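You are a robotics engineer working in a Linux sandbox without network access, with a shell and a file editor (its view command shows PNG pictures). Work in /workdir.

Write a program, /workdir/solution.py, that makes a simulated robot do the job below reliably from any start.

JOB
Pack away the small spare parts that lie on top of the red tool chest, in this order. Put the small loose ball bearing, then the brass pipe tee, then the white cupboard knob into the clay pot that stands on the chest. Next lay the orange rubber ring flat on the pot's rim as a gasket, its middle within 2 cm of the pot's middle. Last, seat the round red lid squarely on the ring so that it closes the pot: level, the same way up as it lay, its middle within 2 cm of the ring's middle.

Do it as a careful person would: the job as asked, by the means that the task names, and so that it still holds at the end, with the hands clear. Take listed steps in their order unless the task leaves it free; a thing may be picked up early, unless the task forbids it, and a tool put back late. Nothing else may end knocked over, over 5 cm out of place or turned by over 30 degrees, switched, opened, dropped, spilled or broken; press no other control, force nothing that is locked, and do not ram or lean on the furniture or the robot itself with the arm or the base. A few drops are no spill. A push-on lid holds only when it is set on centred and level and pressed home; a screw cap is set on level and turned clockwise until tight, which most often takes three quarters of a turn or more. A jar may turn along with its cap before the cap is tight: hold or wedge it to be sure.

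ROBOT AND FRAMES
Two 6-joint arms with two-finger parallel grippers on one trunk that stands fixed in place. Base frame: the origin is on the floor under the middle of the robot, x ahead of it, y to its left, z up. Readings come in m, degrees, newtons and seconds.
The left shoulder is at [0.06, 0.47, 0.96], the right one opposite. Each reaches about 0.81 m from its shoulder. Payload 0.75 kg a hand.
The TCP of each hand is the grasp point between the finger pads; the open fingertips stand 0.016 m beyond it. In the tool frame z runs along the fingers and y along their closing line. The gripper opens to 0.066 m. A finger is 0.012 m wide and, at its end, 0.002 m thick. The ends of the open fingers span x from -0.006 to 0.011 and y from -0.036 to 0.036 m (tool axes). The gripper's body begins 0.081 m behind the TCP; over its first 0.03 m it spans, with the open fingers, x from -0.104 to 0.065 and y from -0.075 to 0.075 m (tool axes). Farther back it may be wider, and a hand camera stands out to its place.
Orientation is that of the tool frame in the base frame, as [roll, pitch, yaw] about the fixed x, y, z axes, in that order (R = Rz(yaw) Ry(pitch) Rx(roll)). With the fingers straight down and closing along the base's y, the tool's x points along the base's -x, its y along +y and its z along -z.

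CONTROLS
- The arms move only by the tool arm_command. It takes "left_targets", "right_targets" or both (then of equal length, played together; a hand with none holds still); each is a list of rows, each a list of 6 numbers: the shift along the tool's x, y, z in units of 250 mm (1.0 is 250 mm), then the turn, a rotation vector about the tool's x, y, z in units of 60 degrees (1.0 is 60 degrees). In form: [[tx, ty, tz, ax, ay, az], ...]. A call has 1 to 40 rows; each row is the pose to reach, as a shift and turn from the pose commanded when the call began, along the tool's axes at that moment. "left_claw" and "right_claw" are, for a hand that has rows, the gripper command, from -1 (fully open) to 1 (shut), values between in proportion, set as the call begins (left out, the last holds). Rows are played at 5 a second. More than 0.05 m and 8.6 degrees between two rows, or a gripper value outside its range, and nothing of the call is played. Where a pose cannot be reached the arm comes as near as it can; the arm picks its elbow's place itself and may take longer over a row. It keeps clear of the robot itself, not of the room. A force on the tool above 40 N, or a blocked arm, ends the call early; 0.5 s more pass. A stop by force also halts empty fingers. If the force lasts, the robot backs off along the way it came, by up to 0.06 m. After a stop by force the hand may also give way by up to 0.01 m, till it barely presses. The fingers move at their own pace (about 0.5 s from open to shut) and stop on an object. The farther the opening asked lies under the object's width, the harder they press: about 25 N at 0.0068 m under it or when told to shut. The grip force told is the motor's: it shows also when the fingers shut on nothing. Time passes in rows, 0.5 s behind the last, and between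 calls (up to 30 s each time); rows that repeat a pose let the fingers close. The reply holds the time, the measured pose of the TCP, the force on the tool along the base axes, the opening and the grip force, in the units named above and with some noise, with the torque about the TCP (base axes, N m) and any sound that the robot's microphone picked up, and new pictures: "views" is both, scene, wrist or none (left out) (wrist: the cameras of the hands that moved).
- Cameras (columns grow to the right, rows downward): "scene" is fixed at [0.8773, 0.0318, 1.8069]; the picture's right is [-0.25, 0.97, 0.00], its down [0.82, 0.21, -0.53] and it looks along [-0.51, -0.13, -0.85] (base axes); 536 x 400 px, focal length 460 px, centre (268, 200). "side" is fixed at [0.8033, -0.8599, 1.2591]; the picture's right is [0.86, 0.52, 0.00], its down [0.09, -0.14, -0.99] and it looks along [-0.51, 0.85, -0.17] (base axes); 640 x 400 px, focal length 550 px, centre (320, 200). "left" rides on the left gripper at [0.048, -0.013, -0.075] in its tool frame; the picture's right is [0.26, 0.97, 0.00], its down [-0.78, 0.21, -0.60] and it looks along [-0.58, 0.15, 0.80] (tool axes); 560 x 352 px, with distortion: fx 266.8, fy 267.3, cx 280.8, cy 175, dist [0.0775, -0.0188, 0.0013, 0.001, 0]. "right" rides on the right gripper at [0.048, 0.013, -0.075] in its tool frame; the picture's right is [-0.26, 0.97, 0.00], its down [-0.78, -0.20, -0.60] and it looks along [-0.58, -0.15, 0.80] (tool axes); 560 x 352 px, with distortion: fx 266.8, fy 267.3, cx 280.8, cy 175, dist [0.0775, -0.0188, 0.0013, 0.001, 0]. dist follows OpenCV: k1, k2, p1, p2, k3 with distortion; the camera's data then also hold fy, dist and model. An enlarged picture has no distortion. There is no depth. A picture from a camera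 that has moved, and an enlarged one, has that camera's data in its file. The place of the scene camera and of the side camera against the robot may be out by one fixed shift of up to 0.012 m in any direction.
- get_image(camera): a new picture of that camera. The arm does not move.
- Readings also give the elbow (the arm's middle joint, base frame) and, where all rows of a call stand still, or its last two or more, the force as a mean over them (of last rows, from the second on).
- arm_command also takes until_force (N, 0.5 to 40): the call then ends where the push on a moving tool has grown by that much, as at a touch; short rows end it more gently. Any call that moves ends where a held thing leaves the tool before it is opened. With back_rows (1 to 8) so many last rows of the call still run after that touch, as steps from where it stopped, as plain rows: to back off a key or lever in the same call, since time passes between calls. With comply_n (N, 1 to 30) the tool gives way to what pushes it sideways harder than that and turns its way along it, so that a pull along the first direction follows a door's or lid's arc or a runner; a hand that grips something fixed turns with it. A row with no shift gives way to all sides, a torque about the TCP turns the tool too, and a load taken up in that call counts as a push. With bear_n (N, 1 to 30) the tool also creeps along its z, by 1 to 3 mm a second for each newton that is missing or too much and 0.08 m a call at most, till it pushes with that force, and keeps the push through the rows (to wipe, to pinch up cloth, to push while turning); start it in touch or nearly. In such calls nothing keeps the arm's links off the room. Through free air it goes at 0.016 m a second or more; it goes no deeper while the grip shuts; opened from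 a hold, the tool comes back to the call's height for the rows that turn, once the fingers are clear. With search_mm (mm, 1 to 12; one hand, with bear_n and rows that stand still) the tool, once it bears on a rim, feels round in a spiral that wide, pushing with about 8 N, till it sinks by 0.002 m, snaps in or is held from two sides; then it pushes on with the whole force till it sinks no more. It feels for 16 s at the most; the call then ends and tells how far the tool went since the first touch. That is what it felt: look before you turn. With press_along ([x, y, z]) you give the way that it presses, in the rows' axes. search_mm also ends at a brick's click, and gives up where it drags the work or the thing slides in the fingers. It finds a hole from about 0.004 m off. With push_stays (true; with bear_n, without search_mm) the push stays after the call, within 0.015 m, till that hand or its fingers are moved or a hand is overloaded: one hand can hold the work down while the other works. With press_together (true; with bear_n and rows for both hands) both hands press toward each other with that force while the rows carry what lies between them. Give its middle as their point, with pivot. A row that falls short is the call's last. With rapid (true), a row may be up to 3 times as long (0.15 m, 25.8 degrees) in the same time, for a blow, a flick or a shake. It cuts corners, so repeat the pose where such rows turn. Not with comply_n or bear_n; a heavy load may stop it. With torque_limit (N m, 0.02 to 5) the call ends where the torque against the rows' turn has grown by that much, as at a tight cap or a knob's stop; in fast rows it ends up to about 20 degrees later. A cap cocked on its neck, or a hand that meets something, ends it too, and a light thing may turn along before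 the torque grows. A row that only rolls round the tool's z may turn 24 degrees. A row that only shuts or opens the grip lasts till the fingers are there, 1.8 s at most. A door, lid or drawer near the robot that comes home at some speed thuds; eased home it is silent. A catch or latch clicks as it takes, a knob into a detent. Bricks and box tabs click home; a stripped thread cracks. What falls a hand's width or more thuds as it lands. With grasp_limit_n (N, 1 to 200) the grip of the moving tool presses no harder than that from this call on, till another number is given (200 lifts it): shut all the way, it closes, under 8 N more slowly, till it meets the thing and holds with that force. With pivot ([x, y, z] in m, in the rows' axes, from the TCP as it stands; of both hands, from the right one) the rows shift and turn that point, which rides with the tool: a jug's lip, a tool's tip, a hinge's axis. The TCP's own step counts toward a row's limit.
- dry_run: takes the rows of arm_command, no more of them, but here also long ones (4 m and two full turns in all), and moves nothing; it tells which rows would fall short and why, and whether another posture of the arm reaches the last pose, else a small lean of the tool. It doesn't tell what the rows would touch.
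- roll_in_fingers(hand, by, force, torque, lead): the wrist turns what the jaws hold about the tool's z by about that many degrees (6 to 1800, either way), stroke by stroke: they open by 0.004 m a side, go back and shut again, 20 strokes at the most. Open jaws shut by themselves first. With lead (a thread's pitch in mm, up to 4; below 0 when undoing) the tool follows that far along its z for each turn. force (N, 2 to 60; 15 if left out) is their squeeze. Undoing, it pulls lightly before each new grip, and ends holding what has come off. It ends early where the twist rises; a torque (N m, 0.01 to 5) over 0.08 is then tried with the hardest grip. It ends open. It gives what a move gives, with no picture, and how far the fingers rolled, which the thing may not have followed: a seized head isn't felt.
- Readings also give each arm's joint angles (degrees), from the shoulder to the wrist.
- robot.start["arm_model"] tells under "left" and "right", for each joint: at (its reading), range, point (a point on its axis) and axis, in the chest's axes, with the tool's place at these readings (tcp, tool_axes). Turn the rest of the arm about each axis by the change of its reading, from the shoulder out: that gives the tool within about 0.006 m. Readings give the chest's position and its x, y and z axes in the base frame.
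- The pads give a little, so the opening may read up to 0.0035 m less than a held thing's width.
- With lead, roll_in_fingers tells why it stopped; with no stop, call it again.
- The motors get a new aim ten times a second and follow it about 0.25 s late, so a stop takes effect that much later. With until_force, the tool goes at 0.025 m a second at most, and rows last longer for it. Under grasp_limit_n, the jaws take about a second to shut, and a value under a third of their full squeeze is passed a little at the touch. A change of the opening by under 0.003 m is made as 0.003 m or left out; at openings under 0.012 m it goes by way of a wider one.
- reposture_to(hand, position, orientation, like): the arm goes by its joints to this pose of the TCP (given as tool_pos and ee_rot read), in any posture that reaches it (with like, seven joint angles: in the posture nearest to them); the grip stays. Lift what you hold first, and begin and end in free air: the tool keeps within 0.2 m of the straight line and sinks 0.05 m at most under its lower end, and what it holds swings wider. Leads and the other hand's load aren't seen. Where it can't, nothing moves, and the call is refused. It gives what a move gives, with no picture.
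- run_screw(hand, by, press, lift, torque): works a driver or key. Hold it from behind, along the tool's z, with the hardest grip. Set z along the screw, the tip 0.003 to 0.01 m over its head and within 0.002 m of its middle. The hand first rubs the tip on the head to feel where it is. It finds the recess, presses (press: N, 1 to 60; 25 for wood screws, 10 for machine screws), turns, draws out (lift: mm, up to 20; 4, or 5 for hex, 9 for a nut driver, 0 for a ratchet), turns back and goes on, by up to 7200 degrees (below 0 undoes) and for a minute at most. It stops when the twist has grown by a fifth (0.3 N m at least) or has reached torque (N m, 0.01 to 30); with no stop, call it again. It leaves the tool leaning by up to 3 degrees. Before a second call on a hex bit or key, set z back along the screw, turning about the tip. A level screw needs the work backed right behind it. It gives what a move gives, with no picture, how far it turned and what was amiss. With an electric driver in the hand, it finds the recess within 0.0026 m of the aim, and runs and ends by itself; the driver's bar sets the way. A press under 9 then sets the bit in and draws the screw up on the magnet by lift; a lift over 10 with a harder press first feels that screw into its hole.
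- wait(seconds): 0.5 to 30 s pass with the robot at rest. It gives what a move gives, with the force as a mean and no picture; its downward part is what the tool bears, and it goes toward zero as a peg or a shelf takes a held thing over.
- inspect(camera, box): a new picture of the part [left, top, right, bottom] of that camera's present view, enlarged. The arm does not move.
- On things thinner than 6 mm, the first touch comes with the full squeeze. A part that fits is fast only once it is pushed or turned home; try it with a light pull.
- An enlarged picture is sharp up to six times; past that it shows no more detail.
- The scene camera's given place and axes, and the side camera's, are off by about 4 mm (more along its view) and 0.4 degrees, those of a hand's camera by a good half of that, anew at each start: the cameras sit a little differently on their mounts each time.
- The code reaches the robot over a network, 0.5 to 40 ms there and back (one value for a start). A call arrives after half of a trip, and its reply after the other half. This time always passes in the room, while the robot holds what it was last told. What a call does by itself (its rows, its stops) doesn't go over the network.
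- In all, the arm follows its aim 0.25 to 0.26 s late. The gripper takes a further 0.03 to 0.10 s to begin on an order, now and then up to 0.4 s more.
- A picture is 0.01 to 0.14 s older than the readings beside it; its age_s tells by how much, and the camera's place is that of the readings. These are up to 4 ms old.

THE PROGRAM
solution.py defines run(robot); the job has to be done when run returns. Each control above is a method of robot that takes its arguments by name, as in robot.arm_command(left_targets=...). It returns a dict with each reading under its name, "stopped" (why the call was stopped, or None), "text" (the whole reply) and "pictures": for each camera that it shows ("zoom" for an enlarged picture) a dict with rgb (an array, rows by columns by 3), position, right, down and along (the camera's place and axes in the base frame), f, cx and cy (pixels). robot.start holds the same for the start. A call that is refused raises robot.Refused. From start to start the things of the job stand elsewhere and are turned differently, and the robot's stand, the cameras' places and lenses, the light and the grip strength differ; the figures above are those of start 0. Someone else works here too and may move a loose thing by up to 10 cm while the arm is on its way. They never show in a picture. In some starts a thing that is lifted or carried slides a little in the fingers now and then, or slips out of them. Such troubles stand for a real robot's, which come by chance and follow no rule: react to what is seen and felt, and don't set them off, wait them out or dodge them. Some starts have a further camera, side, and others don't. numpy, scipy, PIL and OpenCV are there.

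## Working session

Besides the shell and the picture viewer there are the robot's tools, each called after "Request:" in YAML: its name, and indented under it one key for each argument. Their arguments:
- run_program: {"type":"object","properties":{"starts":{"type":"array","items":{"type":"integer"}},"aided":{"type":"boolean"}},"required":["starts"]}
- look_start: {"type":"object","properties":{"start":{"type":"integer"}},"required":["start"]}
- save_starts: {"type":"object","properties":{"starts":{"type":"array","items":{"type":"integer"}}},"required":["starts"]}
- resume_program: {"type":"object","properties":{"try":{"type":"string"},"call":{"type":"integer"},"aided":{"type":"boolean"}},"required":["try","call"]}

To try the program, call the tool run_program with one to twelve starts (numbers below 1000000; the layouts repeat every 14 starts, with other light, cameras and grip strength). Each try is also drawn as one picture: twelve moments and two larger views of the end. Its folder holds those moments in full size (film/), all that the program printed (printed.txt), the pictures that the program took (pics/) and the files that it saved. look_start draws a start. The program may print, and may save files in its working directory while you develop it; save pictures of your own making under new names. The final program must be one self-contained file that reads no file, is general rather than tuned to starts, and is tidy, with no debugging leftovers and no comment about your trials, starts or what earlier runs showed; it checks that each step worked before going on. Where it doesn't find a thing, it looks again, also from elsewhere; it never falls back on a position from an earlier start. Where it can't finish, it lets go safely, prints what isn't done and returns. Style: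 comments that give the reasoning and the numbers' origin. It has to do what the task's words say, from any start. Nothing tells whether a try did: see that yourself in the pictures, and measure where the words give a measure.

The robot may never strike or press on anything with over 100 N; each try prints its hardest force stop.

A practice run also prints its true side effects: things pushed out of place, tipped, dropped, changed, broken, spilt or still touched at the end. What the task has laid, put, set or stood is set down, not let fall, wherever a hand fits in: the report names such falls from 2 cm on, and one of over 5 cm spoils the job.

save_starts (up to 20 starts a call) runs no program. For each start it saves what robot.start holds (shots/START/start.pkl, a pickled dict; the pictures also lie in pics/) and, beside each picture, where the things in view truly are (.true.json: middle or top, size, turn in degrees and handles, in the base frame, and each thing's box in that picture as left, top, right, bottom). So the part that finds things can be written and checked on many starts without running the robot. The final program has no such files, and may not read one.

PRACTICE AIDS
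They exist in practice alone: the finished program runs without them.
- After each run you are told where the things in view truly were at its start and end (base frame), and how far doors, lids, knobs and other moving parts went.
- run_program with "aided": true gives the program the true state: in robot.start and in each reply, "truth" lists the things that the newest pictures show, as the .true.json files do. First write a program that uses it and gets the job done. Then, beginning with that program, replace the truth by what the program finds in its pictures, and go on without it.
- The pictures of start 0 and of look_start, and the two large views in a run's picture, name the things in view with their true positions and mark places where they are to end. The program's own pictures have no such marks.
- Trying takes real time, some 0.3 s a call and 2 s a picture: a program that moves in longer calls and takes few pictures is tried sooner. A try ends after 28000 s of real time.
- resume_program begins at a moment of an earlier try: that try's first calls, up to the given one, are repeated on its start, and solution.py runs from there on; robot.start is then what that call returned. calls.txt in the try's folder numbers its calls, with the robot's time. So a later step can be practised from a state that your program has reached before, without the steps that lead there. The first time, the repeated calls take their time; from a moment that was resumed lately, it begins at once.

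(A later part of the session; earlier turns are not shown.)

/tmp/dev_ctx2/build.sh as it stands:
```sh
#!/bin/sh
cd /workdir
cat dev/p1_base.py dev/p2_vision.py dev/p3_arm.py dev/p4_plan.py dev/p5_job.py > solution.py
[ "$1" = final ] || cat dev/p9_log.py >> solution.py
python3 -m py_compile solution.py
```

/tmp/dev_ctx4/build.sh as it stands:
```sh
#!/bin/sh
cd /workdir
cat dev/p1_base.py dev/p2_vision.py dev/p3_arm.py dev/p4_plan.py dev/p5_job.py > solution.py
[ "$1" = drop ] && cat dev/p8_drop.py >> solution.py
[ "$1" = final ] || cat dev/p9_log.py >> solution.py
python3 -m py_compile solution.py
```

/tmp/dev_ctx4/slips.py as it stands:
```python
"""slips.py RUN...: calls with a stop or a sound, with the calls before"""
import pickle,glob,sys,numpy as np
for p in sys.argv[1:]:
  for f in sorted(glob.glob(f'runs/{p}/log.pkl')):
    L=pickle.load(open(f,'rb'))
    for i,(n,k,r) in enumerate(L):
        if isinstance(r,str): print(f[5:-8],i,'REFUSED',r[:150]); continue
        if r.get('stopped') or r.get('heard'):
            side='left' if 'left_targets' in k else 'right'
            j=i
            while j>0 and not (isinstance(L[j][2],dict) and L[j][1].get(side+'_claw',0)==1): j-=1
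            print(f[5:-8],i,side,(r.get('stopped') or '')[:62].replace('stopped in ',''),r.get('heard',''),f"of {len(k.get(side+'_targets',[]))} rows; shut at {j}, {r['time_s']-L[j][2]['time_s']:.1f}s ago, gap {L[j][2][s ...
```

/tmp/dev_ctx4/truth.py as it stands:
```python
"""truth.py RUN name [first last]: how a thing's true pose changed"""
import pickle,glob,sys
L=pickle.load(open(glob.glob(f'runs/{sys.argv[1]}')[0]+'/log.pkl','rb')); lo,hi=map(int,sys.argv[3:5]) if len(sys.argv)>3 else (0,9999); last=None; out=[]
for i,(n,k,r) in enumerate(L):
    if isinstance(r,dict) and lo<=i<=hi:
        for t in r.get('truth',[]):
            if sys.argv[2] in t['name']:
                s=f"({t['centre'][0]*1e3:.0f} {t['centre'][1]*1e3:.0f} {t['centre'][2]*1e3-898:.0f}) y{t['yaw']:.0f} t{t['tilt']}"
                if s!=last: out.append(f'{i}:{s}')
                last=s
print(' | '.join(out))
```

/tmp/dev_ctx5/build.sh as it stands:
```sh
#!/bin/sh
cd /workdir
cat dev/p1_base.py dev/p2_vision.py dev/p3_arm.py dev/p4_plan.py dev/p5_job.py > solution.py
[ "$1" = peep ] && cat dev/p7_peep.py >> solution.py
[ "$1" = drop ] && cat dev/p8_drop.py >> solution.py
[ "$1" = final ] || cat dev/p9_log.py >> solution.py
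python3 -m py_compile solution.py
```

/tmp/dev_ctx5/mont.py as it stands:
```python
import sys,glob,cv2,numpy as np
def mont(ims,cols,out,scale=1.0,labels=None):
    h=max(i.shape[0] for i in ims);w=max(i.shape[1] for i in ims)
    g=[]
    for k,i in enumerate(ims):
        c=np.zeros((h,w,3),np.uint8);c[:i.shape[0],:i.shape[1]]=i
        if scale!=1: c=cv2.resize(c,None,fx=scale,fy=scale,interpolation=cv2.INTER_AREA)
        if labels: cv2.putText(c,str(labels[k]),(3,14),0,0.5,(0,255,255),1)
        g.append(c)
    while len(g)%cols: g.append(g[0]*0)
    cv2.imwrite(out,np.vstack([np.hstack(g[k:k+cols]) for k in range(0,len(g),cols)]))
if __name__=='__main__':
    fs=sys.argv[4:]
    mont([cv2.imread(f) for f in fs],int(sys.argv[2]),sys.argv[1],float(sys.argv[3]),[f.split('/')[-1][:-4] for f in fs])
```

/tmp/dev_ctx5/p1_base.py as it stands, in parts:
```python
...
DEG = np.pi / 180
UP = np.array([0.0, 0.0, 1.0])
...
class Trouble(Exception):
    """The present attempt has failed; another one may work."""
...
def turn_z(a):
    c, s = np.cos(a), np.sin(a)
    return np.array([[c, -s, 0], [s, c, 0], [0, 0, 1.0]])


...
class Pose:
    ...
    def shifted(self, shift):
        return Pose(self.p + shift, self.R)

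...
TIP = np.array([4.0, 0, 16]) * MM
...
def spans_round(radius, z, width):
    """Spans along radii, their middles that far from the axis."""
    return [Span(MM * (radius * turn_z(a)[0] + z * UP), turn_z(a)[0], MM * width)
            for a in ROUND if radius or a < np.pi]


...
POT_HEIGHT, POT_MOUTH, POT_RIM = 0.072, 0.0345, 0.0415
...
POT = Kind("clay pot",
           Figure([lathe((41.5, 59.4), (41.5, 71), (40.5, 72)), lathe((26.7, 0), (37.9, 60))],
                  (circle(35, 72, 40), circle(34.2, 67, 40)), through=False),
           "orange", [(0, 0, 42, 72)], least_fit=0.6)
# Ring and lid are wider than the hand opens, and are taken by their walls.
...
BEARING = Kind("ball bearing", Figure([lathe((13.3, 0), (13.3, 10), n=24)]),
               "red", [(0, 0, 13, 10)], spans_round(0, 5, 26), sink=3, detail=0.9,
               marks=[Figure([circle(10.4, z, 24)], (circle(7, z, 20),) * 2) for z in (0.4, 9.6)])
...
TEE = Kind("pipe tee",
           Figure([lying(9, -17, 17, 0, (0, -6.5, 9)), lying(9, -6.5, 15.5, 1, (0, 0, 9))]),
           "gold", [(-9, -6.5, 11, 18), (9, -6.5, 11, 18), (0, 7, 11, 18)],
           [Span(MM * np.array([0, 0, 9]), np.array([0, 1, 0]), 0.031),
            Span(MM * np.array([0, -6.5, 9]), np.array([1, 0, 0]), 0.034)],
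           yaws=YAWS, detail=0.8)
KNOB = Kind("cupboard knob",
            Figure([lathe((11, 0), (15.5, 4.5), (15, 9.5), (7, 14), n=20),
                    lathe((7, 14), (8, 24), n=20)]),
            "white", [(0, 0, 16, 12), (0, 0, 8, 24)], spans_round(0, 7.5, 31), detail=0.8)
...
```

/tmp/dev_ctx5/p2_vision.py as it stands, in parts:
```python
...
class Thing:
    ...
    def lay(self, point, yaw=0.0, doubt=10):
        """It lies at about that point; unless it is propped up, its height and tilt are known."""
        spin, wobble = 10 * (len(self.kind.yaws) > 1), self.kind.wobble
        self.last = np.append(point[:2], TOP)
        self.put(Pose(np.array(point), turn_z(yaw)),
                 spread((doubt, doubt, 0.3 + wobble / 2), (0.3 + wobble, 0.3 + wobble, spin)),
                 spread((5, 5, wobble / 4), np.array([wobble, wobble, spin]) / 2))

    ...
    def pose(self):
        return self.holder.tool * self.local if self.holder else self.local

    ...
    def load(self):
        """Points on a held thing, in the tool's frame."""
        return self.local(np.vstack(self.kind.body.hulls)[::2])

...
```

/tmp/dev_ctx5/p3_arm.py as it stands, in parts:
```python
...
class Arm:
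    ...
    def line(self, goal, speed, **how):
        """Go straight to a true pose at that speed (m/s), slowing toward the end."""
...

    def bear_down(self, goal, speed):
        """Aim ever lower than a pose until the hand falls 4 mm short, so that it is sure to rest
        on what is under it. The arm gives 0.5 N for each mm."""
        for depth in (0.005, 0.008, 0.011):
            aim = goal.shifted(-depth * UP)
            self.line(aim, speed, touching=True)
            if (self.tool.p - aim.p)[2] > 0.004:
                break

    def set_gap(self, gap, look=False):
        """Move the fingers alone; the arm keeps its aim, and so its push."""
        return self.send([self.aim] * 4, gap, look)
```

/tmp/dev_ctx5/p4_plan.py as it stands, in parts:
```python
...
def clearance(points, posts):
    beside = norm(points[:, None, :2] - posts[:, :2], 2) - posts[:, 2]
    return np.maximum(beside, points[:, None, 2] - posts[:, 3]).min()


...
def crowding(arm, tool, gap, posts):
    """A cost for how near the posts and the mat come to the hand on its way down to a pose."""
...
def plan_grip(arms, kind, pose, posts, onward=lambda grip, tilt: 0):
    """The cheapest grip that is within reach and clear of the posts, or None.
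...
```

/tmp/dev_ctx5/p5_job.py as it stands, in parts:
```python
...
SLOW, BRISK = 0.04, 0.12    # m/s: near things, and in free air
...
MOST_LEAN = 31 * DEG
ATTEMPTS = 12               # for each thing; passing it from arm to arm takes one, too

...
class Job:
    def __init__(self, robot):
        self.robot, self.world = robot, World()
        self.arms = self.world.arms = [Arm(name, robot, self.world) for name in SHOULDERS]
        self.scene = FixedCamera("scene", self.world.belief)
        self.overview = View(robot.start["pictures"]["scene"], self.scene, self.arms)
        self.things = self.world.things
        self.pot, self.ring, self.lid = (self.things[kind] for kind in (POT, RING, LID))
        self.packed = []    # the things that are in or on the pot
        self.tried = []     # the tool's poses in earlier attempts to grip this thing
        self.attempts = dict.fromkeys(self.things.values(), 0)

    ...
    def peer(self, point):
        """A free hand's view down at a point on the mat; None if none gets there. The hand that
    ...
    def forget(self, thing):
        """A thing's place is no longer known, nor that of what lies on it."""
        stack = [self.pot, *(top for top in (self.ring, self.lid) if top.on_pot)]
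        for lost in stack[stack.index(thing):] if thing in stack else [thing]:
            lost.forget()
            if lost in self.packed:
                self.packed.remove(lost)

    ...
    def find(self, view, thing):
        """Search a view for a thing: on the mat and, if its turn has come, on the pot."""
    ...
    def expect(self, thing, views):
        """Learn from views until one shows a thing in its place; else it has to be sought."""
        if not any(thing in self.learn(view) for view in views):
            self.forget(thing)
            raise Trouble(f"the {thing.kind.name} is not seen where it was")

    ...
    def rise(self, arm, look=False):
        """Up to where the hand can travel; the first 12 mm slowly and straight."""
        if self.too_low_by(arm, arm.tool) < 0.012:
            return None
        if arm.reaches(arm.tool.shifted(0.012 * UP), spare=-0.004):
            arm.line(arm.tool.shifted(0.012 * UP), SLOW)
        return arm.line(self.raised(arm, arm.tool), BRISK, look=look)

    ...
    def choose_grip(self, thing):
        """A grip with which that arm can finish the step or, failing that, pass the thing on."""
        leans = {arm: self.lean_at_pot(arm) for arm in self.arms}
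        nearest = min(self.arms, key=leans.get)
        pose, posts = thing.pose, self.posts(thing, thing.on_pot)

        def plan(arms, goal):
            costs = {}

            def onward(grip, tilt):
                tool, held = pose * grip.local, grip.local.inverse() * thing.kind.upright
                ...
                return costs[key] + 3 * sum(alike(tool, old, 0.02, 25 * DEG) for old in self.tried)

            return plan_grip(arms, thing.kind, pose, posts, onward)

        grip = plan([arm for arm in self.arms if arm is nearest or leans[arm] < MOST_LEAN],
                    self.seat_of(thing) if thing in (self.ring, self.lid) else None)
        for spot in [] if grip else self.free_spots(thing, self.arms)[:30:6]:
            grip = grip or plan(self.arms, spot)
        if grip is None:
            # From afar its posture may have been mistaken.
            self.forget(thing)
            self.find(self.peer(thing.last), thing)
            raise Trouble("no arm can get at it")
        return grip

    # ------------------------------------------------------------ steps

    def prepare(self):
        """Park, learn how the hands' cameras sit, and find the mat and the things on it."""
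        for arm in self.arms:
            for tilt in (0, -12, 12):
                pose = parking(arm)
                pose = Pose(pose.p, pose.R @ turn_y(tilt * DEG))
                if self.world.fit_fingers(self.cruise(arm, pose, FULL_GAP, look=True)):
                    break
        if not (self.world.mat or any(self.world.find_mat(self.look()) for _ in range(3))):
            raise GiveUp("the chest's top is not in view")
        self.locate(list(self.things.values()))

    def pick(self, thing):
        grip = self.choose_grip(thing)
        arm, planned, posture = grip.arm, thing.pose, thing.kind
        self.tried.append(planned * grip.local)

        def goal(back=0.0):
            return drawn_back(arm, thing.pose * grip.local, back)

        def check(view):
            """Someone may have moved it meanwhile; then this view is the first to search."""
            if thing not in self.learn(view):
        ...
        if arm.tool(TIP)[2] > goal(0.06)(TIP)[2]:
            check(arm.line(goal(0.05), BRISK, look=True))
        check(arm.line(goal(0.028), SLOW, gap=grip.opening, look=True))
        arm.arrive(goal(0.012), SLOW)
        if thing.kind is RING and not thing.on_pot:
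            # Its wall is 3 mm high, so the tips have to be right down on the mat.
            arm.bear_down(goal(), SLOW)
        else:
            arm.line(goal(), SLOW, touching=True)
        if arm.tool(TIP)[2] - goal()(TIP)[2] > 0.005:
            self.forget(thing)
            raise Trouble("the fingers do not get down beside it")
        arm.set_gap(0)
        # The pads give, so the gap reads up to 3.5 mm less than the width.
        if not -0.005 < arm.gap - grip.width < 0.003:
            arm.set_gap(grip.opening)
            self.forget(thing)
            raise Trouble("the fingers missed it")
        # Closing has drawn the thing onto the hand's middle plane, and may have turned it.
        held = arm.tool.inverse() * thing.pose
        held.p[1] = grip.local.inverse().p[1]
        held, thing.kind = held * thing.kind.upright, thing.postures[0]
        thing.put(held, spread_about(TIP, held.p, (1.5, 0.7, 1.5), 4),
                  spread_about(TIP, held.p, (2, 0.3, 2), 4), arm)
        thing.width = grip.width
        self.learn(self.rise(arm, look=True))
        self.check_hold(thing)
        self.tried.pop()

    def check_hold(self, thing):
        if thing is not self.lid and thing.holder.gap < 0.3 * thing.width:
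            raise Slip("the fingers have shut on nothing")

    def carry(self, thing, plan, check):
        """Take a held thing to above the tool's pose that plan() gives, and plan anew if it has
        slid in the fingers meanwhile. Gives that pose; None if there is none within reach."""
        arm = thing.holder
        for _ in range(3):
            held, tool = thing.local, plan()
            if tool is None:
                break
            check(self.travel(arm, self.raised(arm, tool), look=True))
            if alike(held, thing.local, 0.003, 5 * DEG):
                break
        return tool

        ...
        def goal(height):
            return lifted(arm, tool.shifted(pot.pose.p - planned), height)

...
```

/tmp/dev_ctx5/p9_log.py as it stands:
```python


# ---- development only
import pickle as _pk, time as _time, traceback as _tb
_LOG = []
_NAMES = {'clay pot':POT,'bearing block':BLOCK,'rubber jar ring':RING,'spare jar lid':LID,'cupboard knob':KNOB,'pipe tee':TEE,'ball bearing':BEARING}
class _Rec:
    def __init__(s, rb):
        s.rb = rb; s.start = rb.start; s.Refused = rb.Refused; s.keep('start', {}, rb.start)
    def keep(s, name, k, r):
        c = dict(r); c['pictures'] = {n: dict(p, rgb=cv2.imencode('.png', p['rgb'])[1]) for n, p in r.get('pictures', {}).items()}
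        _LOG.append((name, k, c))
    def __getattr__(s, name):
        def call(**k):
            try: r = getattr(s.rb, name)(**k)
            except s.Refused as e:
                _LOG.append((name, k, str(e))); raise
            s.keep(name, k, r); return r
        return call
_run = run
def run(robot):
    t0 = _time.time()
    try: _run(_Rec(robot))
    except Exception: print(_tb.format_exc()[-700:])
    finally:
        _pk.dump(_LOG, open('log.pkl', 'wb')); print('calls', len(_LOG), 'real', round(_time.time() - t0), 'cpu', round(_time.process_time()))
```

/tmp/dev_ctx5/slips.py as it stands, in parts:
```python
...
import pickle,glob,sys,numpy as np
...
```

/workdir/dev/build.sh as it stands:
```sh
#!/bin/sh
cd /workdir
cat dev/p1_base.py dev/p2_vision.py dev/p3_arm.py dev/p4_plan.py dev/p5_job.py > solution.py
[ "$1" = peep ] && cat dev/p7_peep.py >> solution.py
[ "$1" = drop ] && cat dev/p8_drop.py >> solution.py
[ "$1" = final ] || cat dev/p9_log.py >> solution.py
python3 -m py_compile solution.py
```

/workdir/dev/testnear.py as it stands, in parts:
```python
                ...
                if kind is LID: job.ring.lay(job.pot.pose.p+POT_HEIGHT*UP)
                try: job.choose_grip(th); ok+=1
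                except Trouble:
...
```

```bash
cd /workdir; python3 - <<'E'
import sys; sys.path.insert(0,'dev'); from sub import sub
sub('p3_arm.py','''    def bear_down(self, goal, speed):
''','''    def sink_to(self, goal, speed):
        """Go down to a pose, aiming lower while friction holds the hand above it."""
        for depth in (0, 0.003, 0.006):
            self.line(goal.shifted(-depth * UP), speed, touching=True)
            if (self.tool.p - goal.p)[2] < 0.002:
                break

    def bear_down(self, goal, speed):
''')
sub('p1_base.py','''"orange", [(0, 0, 42, 72)], least_fit=0.6)''','''"orange", [(0, 0, 42, 72)], spans_round(38, 65, 7), least_fit=0.6)''')
sub('p5_job.py','''        """A grip with which that arm can finish the step or, failing that, pass the thing on."""
''','''        """A grip with which an arm can finish the step or else pass the thing on, or None."""
''','''        if grip is None:
            # From afar its posture may have been mistaken.
            self.forget(thing)
            self.find(self.peer(thing.last), thing)
            raise Trouble("no arm can get at it")
        return grip
''','''        return grip

    def choose_slide(self, thing):
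        """A grip on the pot's rim, and a shift of the pot that lets a hand get at a thing."""
        pot, home, posts = self.pot, self.pot.rest, self.posts(self.pot)
        away = np.arctan2(*(pot.pose.p - thing.pose.p)[1::-1])
        for angle in np.array([0, 30, -30, 60, -60, 90, -90]) * DEG:
            shift = MOST_SLIDE * turn_z(away + angle)[:, 0]
            pot.rest = home.shifted(shift)
            helps = (clearance(pot.pose.p[None], posts[:, :3]) > POT_RIM
                     and min(map(self.lean_at_pot, self.arms)) < 36 * DEG
                     and self.choose_grip(thing))
            pot.rest = home

            def onward(grip, tilt):
                # Drawn across its wall, the pot can't swivel between the pads.
                tool = pot.pose * grip.local
                return (crowding(grip.arm, tool.shifted(shift), grip.opening, posts)
                        - 6 * (abs(tool.R[:, 1] @ shift) / MOST_SLIDE - 1))

            grip = helps and plan_grip(self.arms, POT, pot.pose, posts, onward)
            if grip:
                return grip, shift
        return None
'''.replace("clearance(pot.pose.p[None], posts[:, :3])","clearance(pot.pose.p[None] - UP, posts)"),
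'''    def pick(self, thing):
        grip = self.choose_grip(thing)
        arm, planned''','''    def close_on(self, thing, grip):
        """Go down to a thing, watching it on the way, and shut the fingers on it."""
        arm, planned''',
'''            arm.line(goal(), SLOW, touching=True)
        if arm.tool(TIP)[2] - goal()''','''            arm.sink_to(goal(), SLOW)
        if arm.tool(TIP)[2] - goal()''',
'''            raise Trouble("the fingers missed it")
''','''            raise Trouble("the fingers missed it")

    def make_room(self, thing):
        """Look closely at a thing that no hand gets at; from afar its posture may have been
        mistaken. If the bare pot is what is in the way, slide that aside."""
        self.forget(thing)
        if (not self.find(self.peer(thing.last), thing) or self.choose_grip(thing)
                or self.ring.on_pot or self.pot_slid):
            return
        grip, shift = self.choose_slide(thing) or (None, None)
        if grip:
            self.close_on(self.pot, grip)
            self.pot_slid = True
            try:
                grip.arm.line(grip.arm.tool.shifted(shift), SLOW, touching=True)
            finally:
                grip.arm.set_gap(grip.opening)
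                self.pot.lay(self.pot.pose.p + shift)
            self.expect(self.pot, [self.rise(grip.arm, look=True)])

    def pick(self, thing):
        grip = self.choose_grip(thing)
        if grip is None:
            self.make_room(thing)
            raise Trouble("no arm could get at it")
        self.close_on(thing, grip)
        arm = grip.arm
''',
'''ATTEMPTS = 12 ''','''MOST_SLIDE = 0.04           # of the pot; the task allows things to end 50 mm from their places
ATTEMPTS = 12 ''',
'''        self.attempts = dict''','''        self.pot_slid = False
        self.attempts = dict''')
sub('testnear.py',"try: job.choose_grip(th); ok+=1","try:\n                    if job.choose_grip(th): ok+=1\n                    elif job.choose_slide(th): ok+=1.01\n                    else: raise Trouble","{ok}/","{ok:.2f}/")
E
dev/build.sh; V=1 python3 dev/testnear.py 24 tee > /tmp/o1 & V=1 python3 dev/testnear.py 24 knob bear > /tmp/o2; wait; cat /tmp/o1; cat /tmp/o2
```

```text
  48 2 pot [0.5  0.08] rel 99 yaw -69 lean [21, 36] blk 168
  54 5 pot [ 0.52 -0.05] rel -87 yaw -146 lean [36, 30] blk 257
  54 0 pot [0.5  0.04] rel 6 yaw -170 lean [15, 45] blk 310
  66 3 pot [0.48 0.05] rel 32 yaw 157 lean [21, 42] blk 342
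  66 5 pot [ 0.52 -0.05] rel -52 yaw 113 lean [516, 30] blk 234
  75 1 pot [0.5  0.05] rel 54 yaw 151 lean [30, 42] blk 276
  75 2 pot [0.5  0.08] rel 98 yaw -74 lean [27, 33] blk 152
pipe tee 48:23.12/24 54:22.17/24 60:24.09/24 66:22.04/24 75:22.03/24 0.2s
ball bearing 42:24.24/24 48:24.07/24 54:24.05/24 60:24.05/24 70:24.04/24 0.5s
cupboard knob 46:24.10/24 52:24.06/24 58:24.03/24 66:24.04/24 0.4s
```

```bash
cd /workdir; cp dev/p7_peep.py dev/p7_ring.py; cat > dev/p7_peep.py <<'E'


# test of sliding the pot
ORDER = (BEARING, TEE, KNOB)
_choose = Job.choose_grip
def _none(job, thing):
    import sys
    which = ORDER[int(abs(job.robot.start['right_tool_pos'][0]) * 1e4 + abs(job.robot.start['left_tool_pos'][0]) * 1e4) % 3]
    if thing.kind is which and not job.pot_slid and job.attempts[thing] < 4 and sys._getframe(1).f_code.co_name in ('pick', 'make_room'):
        return None
    return _choose(job, thing)
Job.choose_grip = _none
E
dev/build.sh peep
```

```text
(no output)
```

Request:
run_program:
  starts: [66,67,68,69,70,71]
  aided: true

```text
start 66: the program ran to its end; ended at 416 s after 148 calls; force stops 2, the hardest at 40 N; side effects: none; picture: runs/015_start66/film.png
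truly, at the start (base frame, m): ball bearing middle [0.321, -0.086, 0.903], turned 103.0 degrees; clay pot middle [0.503, -0.008, 0.934], turned 4.0 degrees; pipe tee middle [0.485, -0.115, 0.907], turned 51.0 degrees; cupboard knob middle [0.372, -0.014, 0.91], turned 31.0 degrees; rubber jar ring middle [0.663, 0.222, 0.899], turned -147.0 degrees; spare jar lid middle [0.519, 0.258, 0.903], turned 44.0 degrees; bearing block middle [0.472, -0.22, 0.935], turned -98.0 degrees; tool chest spanners drawer middle [0.453, 0.02, 0.817], slid to 0.0 (shut 0.0, open 0.304)
truly, at the end (base frame, m): ball bearing middle [0.516, 0.033, 0.909], turned 97.0 degrees; clay pot middle [0.509, 0.027, 0.934], turned 5.0 degrees; pipe tee middle [0.512, 0.025, 0.923], turned 30.0 degrees; cupboard knob middle [0.516, 0.018, 0.944], turned 47.0 degrees; rubber jar ring middle [0.663, 0.222, 0.899], turned -147.0 degrees; spare jar lid middle [0.519, 0.258, 0.903], turned 44.0 degrees
truly, parts that move: tool chest spanners drawer slides from 0 (shut) to 304 (open) mm: 0 at the start, 0 to 0 on the way, 0 at the end; tool chest sockets drawer slides from 0 (shut) to 304 (open) mm: 0 at the start, 0 to 0 on the way, 0 at the end; tool chest drivers drawer slides from 0 (shut) to 304 (open) mm: 0 at the start, 0 to 0 on the way, 0 at the end; tool chest pliers drawer slides from 0 (shut) to 304 (open) mm: 0 at the start, 0 to 0 on the way, 0 at the end; tool chest clamps drawer slides from 0 (shut) to 304 (open) mm: 0 at the start, 0 to 0 on the way, 0 at the end
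pipe tee: no arm could get at it
pipe tee: it lies otherwise than the grip was planned for
The three parts are in the pot, and ring and lid close it.
calls 149 real 755 cpu 45

start 67: the program ran to its end; ended at 184 s after 80 calls; force stops 0; side effects: none; picture: runs/015_start67/film.png
truly, at the start (base frame, m): ball bearing middle [0.334, 0.008, 0.903], turned -5.0 degrees; clay pot middle [0.433, 0.047, 0.934], turned -92.0 degrees; pipe tee middle [0.464, -0.069, 0.907], turned 37.0 degrees; cupboard knob middle [0.37, -0.059, 0.91], turned 93.0 degrees; rubber jar ring middle [0.601, 0.089, 0.899], turned 76.0 degrees; spare jar lid middle [0.387, 0.255, 0.903], turned 14.0 degrees; bearing block middle [0.448, -0.22, 0.935], turned -98.0 degrees; tool chest spanners drawer middle [0.453, 0.02, 0.817], slid to 0.0 (shut 0.0, open 0.304)
truly, at the end (base frame, m): ball bearing middle [0.449, 0.066, 0.909], turned -4.0 degrees; clay pot middle [0.451, 0.064, 0.934], turned -80.0 degrees; pipe tee middle [0.447, 0.062, 0.923], turned 68.0 degrees; cupboard knob middle [0.463, 0.064, 0.944], turned 86.0 degrees; rubber jar ring middle [0.601, 0.089, 0.899], turned 76.0 degrees; spare jar lid middle [0.387, 0.255, 0.903], turned 14.0 degrees
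truly, parts that move: tool chest spanners drawer slides from 0 (shut) to 304 (open) mm: 0 at the start, 0 to 0 on the way, 0 at the end; tool chest sockets drawer slides from 0 (shut) to 304 (open) mm: 0 at the start, 0 to 0 on the way, 0 at the end; tool chest drivers drawer slides from 0 (shut) to 304 (open) mm: 0 at the start, 0 to 0 on the way, 0 at the end; tool chest pliers drawer slides from 0 (shut) to 304 (open) mm: 0 at the start, 0 to 0 on the way, 0 at the end
ball bearing: no arm could get at it
The three parts are in the pot, and ring and lid close it.
calls 81 real 349 cpu 16

start 68: the program ran to its end; ended at 151 s after 77 calls; force stops 0; side effects: none; picture: runs/015_start68/film.png
truly, at the start (base frame, m): ball bearing middle [0.311, 0.011, 0.903], turned -130.0 degrees; clay pot middle [0.394, 0.135, 0.934], turned 98.0 degrees; pipe tee middle [0.488, 0.027, 0.907], turned -124.0 degrees; cupboard knob middle [0.381, 0.025, 0.91], turned -160.0 degrees; rubber jar ring middle [0.636, 0.211, 0.899], turned -73.0 degrees; spare jar lid middle [0.5, 0.191, 0.903], turned 10.0 degrees; tool chest spanners drawer middle [0.453, 0.12, 0.817], slid to 0.0 (shut 0.0, open 0.304)
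truly, at the end (base frame, m): ball bearing middle [0.396, 0.175, 0.909], turned -119.0 degrees; clay pot middle [0.396, 0.176, 0.934], turned 94.0 degrees; pipe tee middle [0.402, 0.173, 0.923], turned -108.0 degrees; cupboard knob middle [0.395, 0.177, 0.944], turned -149.0 degrees; rubber jar ring middle [0.636, 0.211, 0.899], turned -73.0 degrees; spare jar lid middle [0.5, 0.191, 0.903], turned 10.0 degrees
truly, parts that move: tool chest spanners drawer slides from 0 (shut) to 304 (open) mm: 0 at the start, 0 to 0 on the way, 0 at the end; tool chest sockets drawer slides from 0 (shut) to 304 (open) mm: 0 at the start, 0 to 0 on the way, 0 at the end; tool chest drivers drawer slides from 0 (shut) to 304 (open) mm: 0 at the start, 0 to 0 on the way, 0 at the end; tool chest pliers drawer slides from 0 (shut) to 304 (open) mm: 0 at the start, 0 to 0 on the way, 0 at the end; tool chest clamps drawer slides from 0 (shut) to 304 (open) mm: 0 at the start, 0 to 0 on the way, 0 at the end
cupboard knob: no arm could get at it
The three parts are in the pot, and ring and lid close it.
calls 78 real 297 cpu 16

start 69: the program ran to its end; ended at 174 s after 83 calls; force stops 0; side effects: none; picture: runs/015_start69/film.png
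truly, at the start (base frame, m): ball bearing middle [0.458, -0.024, 0.903], turned 13.0 degrees; clay pot middle [0.427, 0.072, 0.934], turned 9.0 degrees; pipe tee middle [0.452, -0.082, 0.907], turned 169.0 degrees; cupboard knob middle [0.344, 0.098, 0.91], turned -123.0 degrees; rubber jar ring middle [0.484, 0.331, 0.899], turned 34.0 degrees; spare jar lid middle [0.332, 0.274, 0.903], turned -15.0 degrees; tool chest spanners drawer middle [0.453, 0.07, 0.817], slid to 0.0 (shut 0.0, open 0.304); bearing block middle [0.39, -0.139, 0.935], turned -98.0 degrees
truly, at the end (base frame, m): ball bearing middle [0.409, 0.125, 0.909], turned 12.0 degrees; clay pot middle [0.414, 0.117, 0.934], turned 10.0 degrees; pipe tee middle [0.418, 0.11, 0.922], turned -132.0 degrees; cupboard knob middle [0.421, 0.106, 0.943], turned -7.0 degrees; rubber jar ring middle [0.484, 0.331, 0.899], turned 34.0 degrees; spare jar lid middle [0.332, 0.274, 0.903], turned -15.0 degrees
truly, parts that move: tool chest spanners drawer slides from 0 (shut) to 304 (open) mm: 0 at the start, 0 to 0 on the way, 0 at the end
ball bearing: no arm could get at it
The three parts are in the pot, and ring and lid close it.
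calls 84 real 339 cpu 14

start 70: the program ran to its end; ended at 196 s after 85 calls; force stops 2, the hardest at 40 N; side effects: none; picture: runs/015_start70/film.png
truly, at the start (base frame, m): ball bearing middle [0.389, -0.045, 0.903], turned 64.0 degrees; clay pot middle [0.487, 0.092, 0.934], turned -60.0 degrees; pipe tee middle [0.454, -0.007, 0.907], turned -172.0 degrees; cupboard knob middle [0.314, 0.015, 0.91], turned 145.0 degrees; rubber jar ring middle [0.588, 0.208, 0.899], turned 11.0 degrees; spare jar lid middle [0.331, 0.094, 0.903], turned 25.0 degrees; bearing block middle [0.417, -0.17, 0.935], turned -98.0 degrees; tool chest spanners drawer middle [0.453, 0.07, 0.817], slid to 0.0 (shut 0.0, open 0.304)
truly, at the end (base frame, m): ball bearing middle [0.511, 0.121, 0.909], turned 61.0 degrees; clay pot middle [0.508, 0.121, 0.934], turned -59.0 degrees; pipe tee middle [0.505, 0.122, 0.923], turned -126.0 degrees; cupboard knob middle [0.517, 0.113, 0.944], turned 165.0 degrees; rubber jar ring middle [0.588, 0.208, 0.899], turned 11.0 degrees; spare jar lid middle [0.331, 0.094, 0.903], turned 25.0 degrees
truly, parts that move: tool chest spanners drawer slides from 0 (shut) to 304 (open) mm: 0 at the start, 0 to 0 on the way, 0 at the end; tool chest sockets drawer slides from 0 (shut) to 304 (open) mm: 0 at the start, 0 to 0 on the way, 0 at the end; tool chest drivers drawer slides from 0 (shut) to 304 (open) mm: 0 at the start, 0 to 0 on the way, 0 at the end; tool chest pliers drawer slides from 0 (shut) to 304 (open) mm: 0 at the start, 0 to 0 on the way, 0 at the end; tool chest clamps drawer slides from 0 (shut) to 304 (open) mm: 0 at the start, 0 to 0 on the way, 0 at the end
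ball bearing: no arm could get at it
The three parts are in the pot, and ring and lid close it.
calls 86 real 369 cpu 14

start 71: the program ran to its end; ended at 227 s after 102 calls; force stops 0; side effects: none; picture: runs/015_start71/film.png
truly, at the start (base frame, m): ball bearing middle [0.365, -0.046, 0.903], turned 14.0 degrees; clay pot middle [0.535, 0.045, 0.934], turned -26.0 degrees; pipe tee middle [0.541, -0.047, 0.907], turned -142.0 degrees; cupboard knob middle [0.369, 0.006, 0.91], turned -5.0 degrees; rubber jar ring middle [0.628, 0.202, 0.899], turned -37.0 degrees; spare jar lid middle [0.383, 0.162, 0.903], turned -146.0 degrees; bearing block middle [0.538, -0.22, 0.935], turned -98.0 degrees; tool chest spanners drawer middle [0.503, 0.02, 0.817], slid to 0.0 (shut 0.0, open 0.304)
truly, at the end (base frame, m): ball bearing middle [0.536, 0.078, 0.909], turned 48.0 degrees; clay pot middle [0.531, 0.084, 0.934], turned -27.0 degrees; pipe tee middle [0.538, 0.082, 0.923], turned -124.0 degrees; cupboard knob middle [0.538, 0.077, 0.944], turned 19.0 degrees; rubber jar ring middle [0.628, 0.202, 0.899], turned -37.0 degrees; spare jar lid middle [0.383, 0.162, 0.903], turned -146.0 degrees
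truly, parts that move: tool chest spanners drawer slides from 0 (shut) to 304 (open) mm: 0 at the start, 0 to 0 on the way, 0 at the end; tool chest pliers drawer slides from 0 (shut) to 304 (open) mm: 0 at the start, 0 to 0 on the way, 0 at the end; tool chest sockets drawer slides from 0 (shut) to 304 (open) mm: 0 at the start, 0 to 0 on the way, 0 at the end; tool chest drivers drawer slides from 0 (shut) to 304 (open) mm: 0 at the start, 0 to 0 on the way, 0 at the end; tool chest clamps drawer slides from 0 (shut) to 304 (open) mm: 0 at the start, 0 to 0 on the way, 0 at the end
pipe tee: no arm could get at it
The three parts are in the pot, and ring and lid close it.
calls 103 real 438 cpu 18
```

```bash
cd /workdir; python3 dev/truth.py 015_start69 "clay pot"; python3 dev/truth.py 015_start67 "clay pot"; python3 dev/truth.py 015_start66 "clay pot"; python3 dev/slips.py '015*'; python3 - <<'E'
import pickle
L=pickle.load(open('runs/015_start66/log.pkl','rb'))
print(' '.join(f"{i}:{n[:3]}{'L' if 'left_targets' in k else 'R' if 'right_targets' in k else ''}{len(k.get('left_targets',k.get('right_targets',[]))) or ''}@{r['time_s']:.0f}" for i,(n,k,r) in enumerate(L)))
E
```

```text
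0:(427 72 36) y9 t0 | 18:(426 75 36) y9 t0 | 19:(414 113 38) y10 t6 | 20:(414 116 36) y10 t0 | 77:(414 117 36) y10 t0
0:(433 47 36) y-92 t0 | 15:(429 54 36) y-79 t0 | 16:(455 65 40) y-81 t9 | 17:(453 64 36) y-80 t0 | 52:(451 64 36) y-80 t0
0:(503 -8 36) y4 t0 | 19:(503 -9 36) y4 t0 | 34:(504 -9 36) y4 t0 | 35:(509 28 36) y4 t1 | 36:(509 27 36) y4 t0 | 79:(509 27 36) y5 t0
015_start66 96 left row 5 (left hand): the force on the tool passed its  of 5 rows; shut at 91, 9.3s ago, gap 0.0306 F 22.2; z 0.068
015_start66 97 left row 3 (left hand): the force on the tool passed its  of 6 rows; shut at 91, 10.4s ago, gap 0.0306 F 22.2; z 0.071
015_start70 34 left row 11 (left hand): the force on the tool passed it  of 13 rows; shut at 31, 5.8s ago, gap 0.0265 F 33.0; z 0.092
015_start70 55 left row 13 (left hand): the force on the tool passed it  of 13 rows; shut at 52, 6.4s ago, gap 0.0328 F 33.4; z 0.095Traceback (most recent call last):
  File "<stdin>", line 3, in <module>
  File "<stdin>", line 3, in <genexpr>
KeyError: 'time_s'
```

View /workdir/runs/015_start69/film.png

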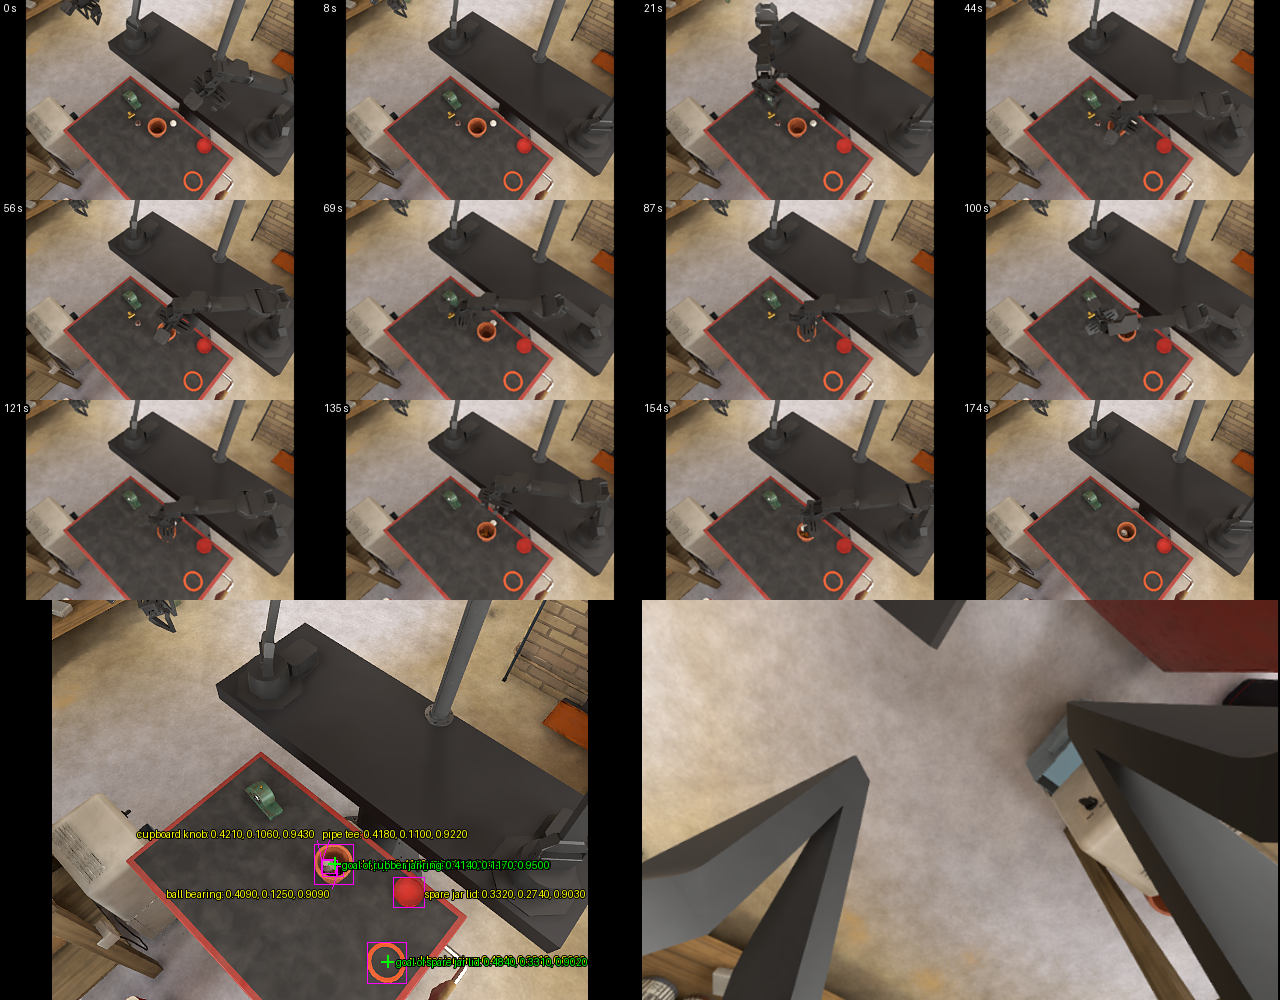

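```bash
cd /workdir; python3 - <<'E'
import pickle
L=pickle.load(open('runs/015_start66/log.pkl','rb'))
print(' '.join(f"{i}:{n[:3]}{'L' if 'left_targets' in k else 'R' if 'right_targets' in k else ''}{len(k.get('left_targets',k.get('right_targets',[]))) or ''}" for i,(n,k,r) in enumerate(L)))
E
python3 dev/truth.py 015_start66 tee;python3 dev/truth.py 015_start66 knob; python3 dev/truth.py 015_start66 "ball bearing"; cat runs/015_start66/calls.txt | awk 'NR%8==0' | cut -c1-80
```

```text
0:sta 1:armL22 2:armR29 3:get 4:get 5:ins 6:get 7:armR30 8:armR7 9:armR6 10:armR5 11:armR4 12:armR4 13:armR4 14:armR3 15:armR17 16:armR4 17:armR5 18:armR4 19:armR4 20:armR5 21:armR4 22:armR5 23:armR36 24:ins 25:get 26:armR7 27:armR40 28:armR4 29:armL35 30:armL3 31:armL6 32:armL5 33:armL4 34:armL4 35:armL9 36:armL4 37:armL4 38:armL5 39:get 40:armL34 41:armR30 42:armR7 43:armR4 44:armR6 45:get 46:armR26 47:armR7 48:armR6 49:armR5 50:armR4 51:armR4 52:armR4 53:armR4 54:armR15 55:armR6 56:armR3 57:armR3 58:armR3 59:armR4 60:armR4 61:armR4 62:armR8 63:armR4 64:get 65:armR40 66:armR1 67:armL28 68:armL7 69:armL6 70:armL5 71:armL4 72:armL4 73:armL4 74:armL3 75:armL14 76:armL4 77:armL4 78:armL5 79:armL4 80:armL4 81:armL4 82:armL4 83:armL36 84:ins 85:get 86:armL32 87:armL7 88:armL6 89:armL5 90:armL4 91:armL4 92:armL4 93:armL4 94:armL11 95:armL5 96:armL5 97:armL6 98:armL4 99:armL5 100:armL4 101:armL6 102:armL4 103:armL5 104:armL36 105:get 106:ins 107:ins 108:ins 109:ins 110:armL40 111:armL4 112:get 113:ins 114:ins 115:ins 116:ins 117:ins 118:ins 119:ins 120:ins 121:ins 122:ins 123:ins 124:ins 125:ins 126:armL36 127:armL40 128:armL28 129:armL40 130:armL27 131:armL40 132:armL26 133:armL34 134:armL38 135:armL40 136:armL21 137:armR22 138:armR22 139:armL40 140:armL2 141:armL40 142:armL2 143:armR26 144:armR26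 145:armL20 146:armL20 147:armR21 148:armR21
0:(485 -115 9) y51 t0 | 42:(529 -83 9) y53 t0 | 51:(531 -84 9) y53 t0 | 52:(530 -83 16) y53 t1 | 53:(530 -84 47) y52 t1 | 54:(342 93 44) y60 t2 | 55:(339 92 21) y60 t1 | 56:(341 91 14) y60 t1 | 57:(339 91 14) y60 t1 | 58:(340 91 15) y60 t1 | 59:(341 93 11) y60 t2 | 60:(342 93 9) y61 t0 | 72:(342 92 9) y61 t0 | 73:(341 93 20) y61 t0 | 74:(340 94 38) y61 t0 | 75:(509 23 100) y45 t4 | 76:(511 26 84) y45 t4 | 77:(509 26 76) y45 t4 | 78:(510 25 65) y45 t4 | 79:(512 25 25) y30 t0
0:(372 -14 12) y31 t0 | 91:(373 -16 13) y32 t0 | 92:(372 -15 20) y32 t0 | 93:(372 -15 42) y32 t0 | 94:(513 25 107) y48 t1 | 95:(516 19 94) y47 t1 | 96:(516 19 75) y47 t1 | 97:(517 20 78) y47 t1 | 98:(517 20 75) y47 t1 | 99:(517 19 55) y47 t1 | 100:(516 18 46) y47 t0
0:(321 -86 5) y103 t0 | 12:(319 -84 5) y103 t1 | 13:(317 -85 17) y103 t1 | 14:(316 -85 35) y103 t1 | 15:(511 -6 92) y89 t4 | 16:(514 2 87) y89 t5 | 17:(510 1 65) y89 t4 | 18:(513 -1 52) y89 t4 | 19:(511 -4 11) y97 t0 | 35:(516 32 11) y97 t1 | 36:(516 32 11) y97 t0 | 79:(516 33 11) y97 t0
8 24.9 s arm_command
16 40.1 s arm_command
24 57.4 s inspect
32 82.8 s arm_command
40 100.1 s arm_command
48 123.8 s arm_command
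56 138.0 s arm_command
64 148.7 s get_image
72 173.0 s arm_command
80 186.7 s arm_command
88 208.6 s arm_command
96 222.4 s arm_command
104 240.3 s arm_command
112 251.8 s get_image
120 255.3 s inspect
128 288.6 s arm_command
136 352.9 s arm_command
144 396.4 s arm_command
```

```bash
cd /workdir; python3 dev/replay.py 015_start66 93 104 -raw
```

```text
pipe tee: no arm could get at it
pipe tee: it lies otherwise than the grip was planned for
93 left 4 rows tip (374.1 -14.4 33.0) tilt 24 gap 30.6 F [-0.5, 0.7, -9.6] pot(-137.7 -42.6) 
     miss (-0.6 0.0 -1.3)
  93 view left knob+0.98 pot?0.86 blk+0.80 knob@(-137.9 -43.2 29.6)t2 true(-137.0 -42.0 42.0)t0
94 left 11 rows tip (514.4 27.7 99.0) tilt 24 gap 30.6 F [-18.4, 19.0, -8.0] pot(2.6 -0.5) 
     miss (1.3 1.1 3.2)
  94 view left knob+0.96 pot+1.00 blk+1.00 knob@(3.0 -2.0 95.5)t3 true(4.0 -2.0 107.0)t1
95 left 5 rows tip (517.8 21.7 85.7) tilt 24 gap 30.6 F [-11.2, 11.8, -2.3] pot(6.4 -6.9) 
     miss (0.6 -1.2 1.6)
  95 view left knob+0.96 pot+1.00 blk+1.00 knob@(6.5 -7.7 82.1)t3 true(7.0 -8.0 94.0)t1
96 left 5 rows tip (517.3 21.4 66.8) tilt 23 gap 30.6 F [-16.4, 16.7, -8.2] pot(6.1 -7.3) stopped in row 5 (left hand): the force on the tool passed its limit a
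97 left 6 rows tip (517.8 22.0 69.6) tilt 24 gap 30.6 F [-0.6, 0.4, 2.2] pot(6.6 -6.7) stopped in row 3 (left hand): the force on the tool passed its limit a
98 left 4 rows tip (517.8 22.6 67.4) tilt 24 gap 30.6 F [-20.6, 20.8, -6.5] pot(6.5 -6.1) 
     miss (-0.7 0.9 -1.4)
     miss (-0.7 0.9 -1.4)
     miss (-0.7 0.9 -1.4)
  98 view left knob+0.92 pot+0.94 blk?1.00 knob@(6.6 -6.9 63.7)t2 true(8.0 -7.0 75.0)t1
99 left 5 rows tip (517.7 21.8 47.4) tilt 24 gap 30.6 F [18.9, -19.3, 1.3] pot(6.7 -7.1) 
     miss (-0.6 -0.0 -6.3)
100 left 4 rows tip (518.3 21.8 47.8) tilt 24 gap 34.6 F [24.9, -26.6, 5.4] pot(7.2 -7.0) 
101 left 6 rows tip (518.0 21.8 68.3) tilt 24 gap 34.6 F [-24.0, 23.4, -9.4] pot(6.9 -7.0) 
     miss (-0.3 0.0 -0.6)
102 left 4 rows tip (517.4 21.9 79.8) tilt 24 gap 34.6 F [-25.2, 23.9, -9.7] pot(6.3 -6.9) 
     miss (-0.6 0.1 -0.4)
103 left 5 rows tip (506.4 32.8 114.6) tilt 23 gap 34.6 F [-0.9, -0.5, -8.6] pot(-4.7 4.0) 
     miss (0.4 -0.3 -5.4)
104 left 36 rows tip (508.4 66.6 125.1) tilt 25 gap 65.6 F [16.4, -16.5, 3.5] pot(-2.6 37.8) 
     miss (-0.1 -1.6 2.1)
  104 view left pot+1.00 blk+0.73 
```

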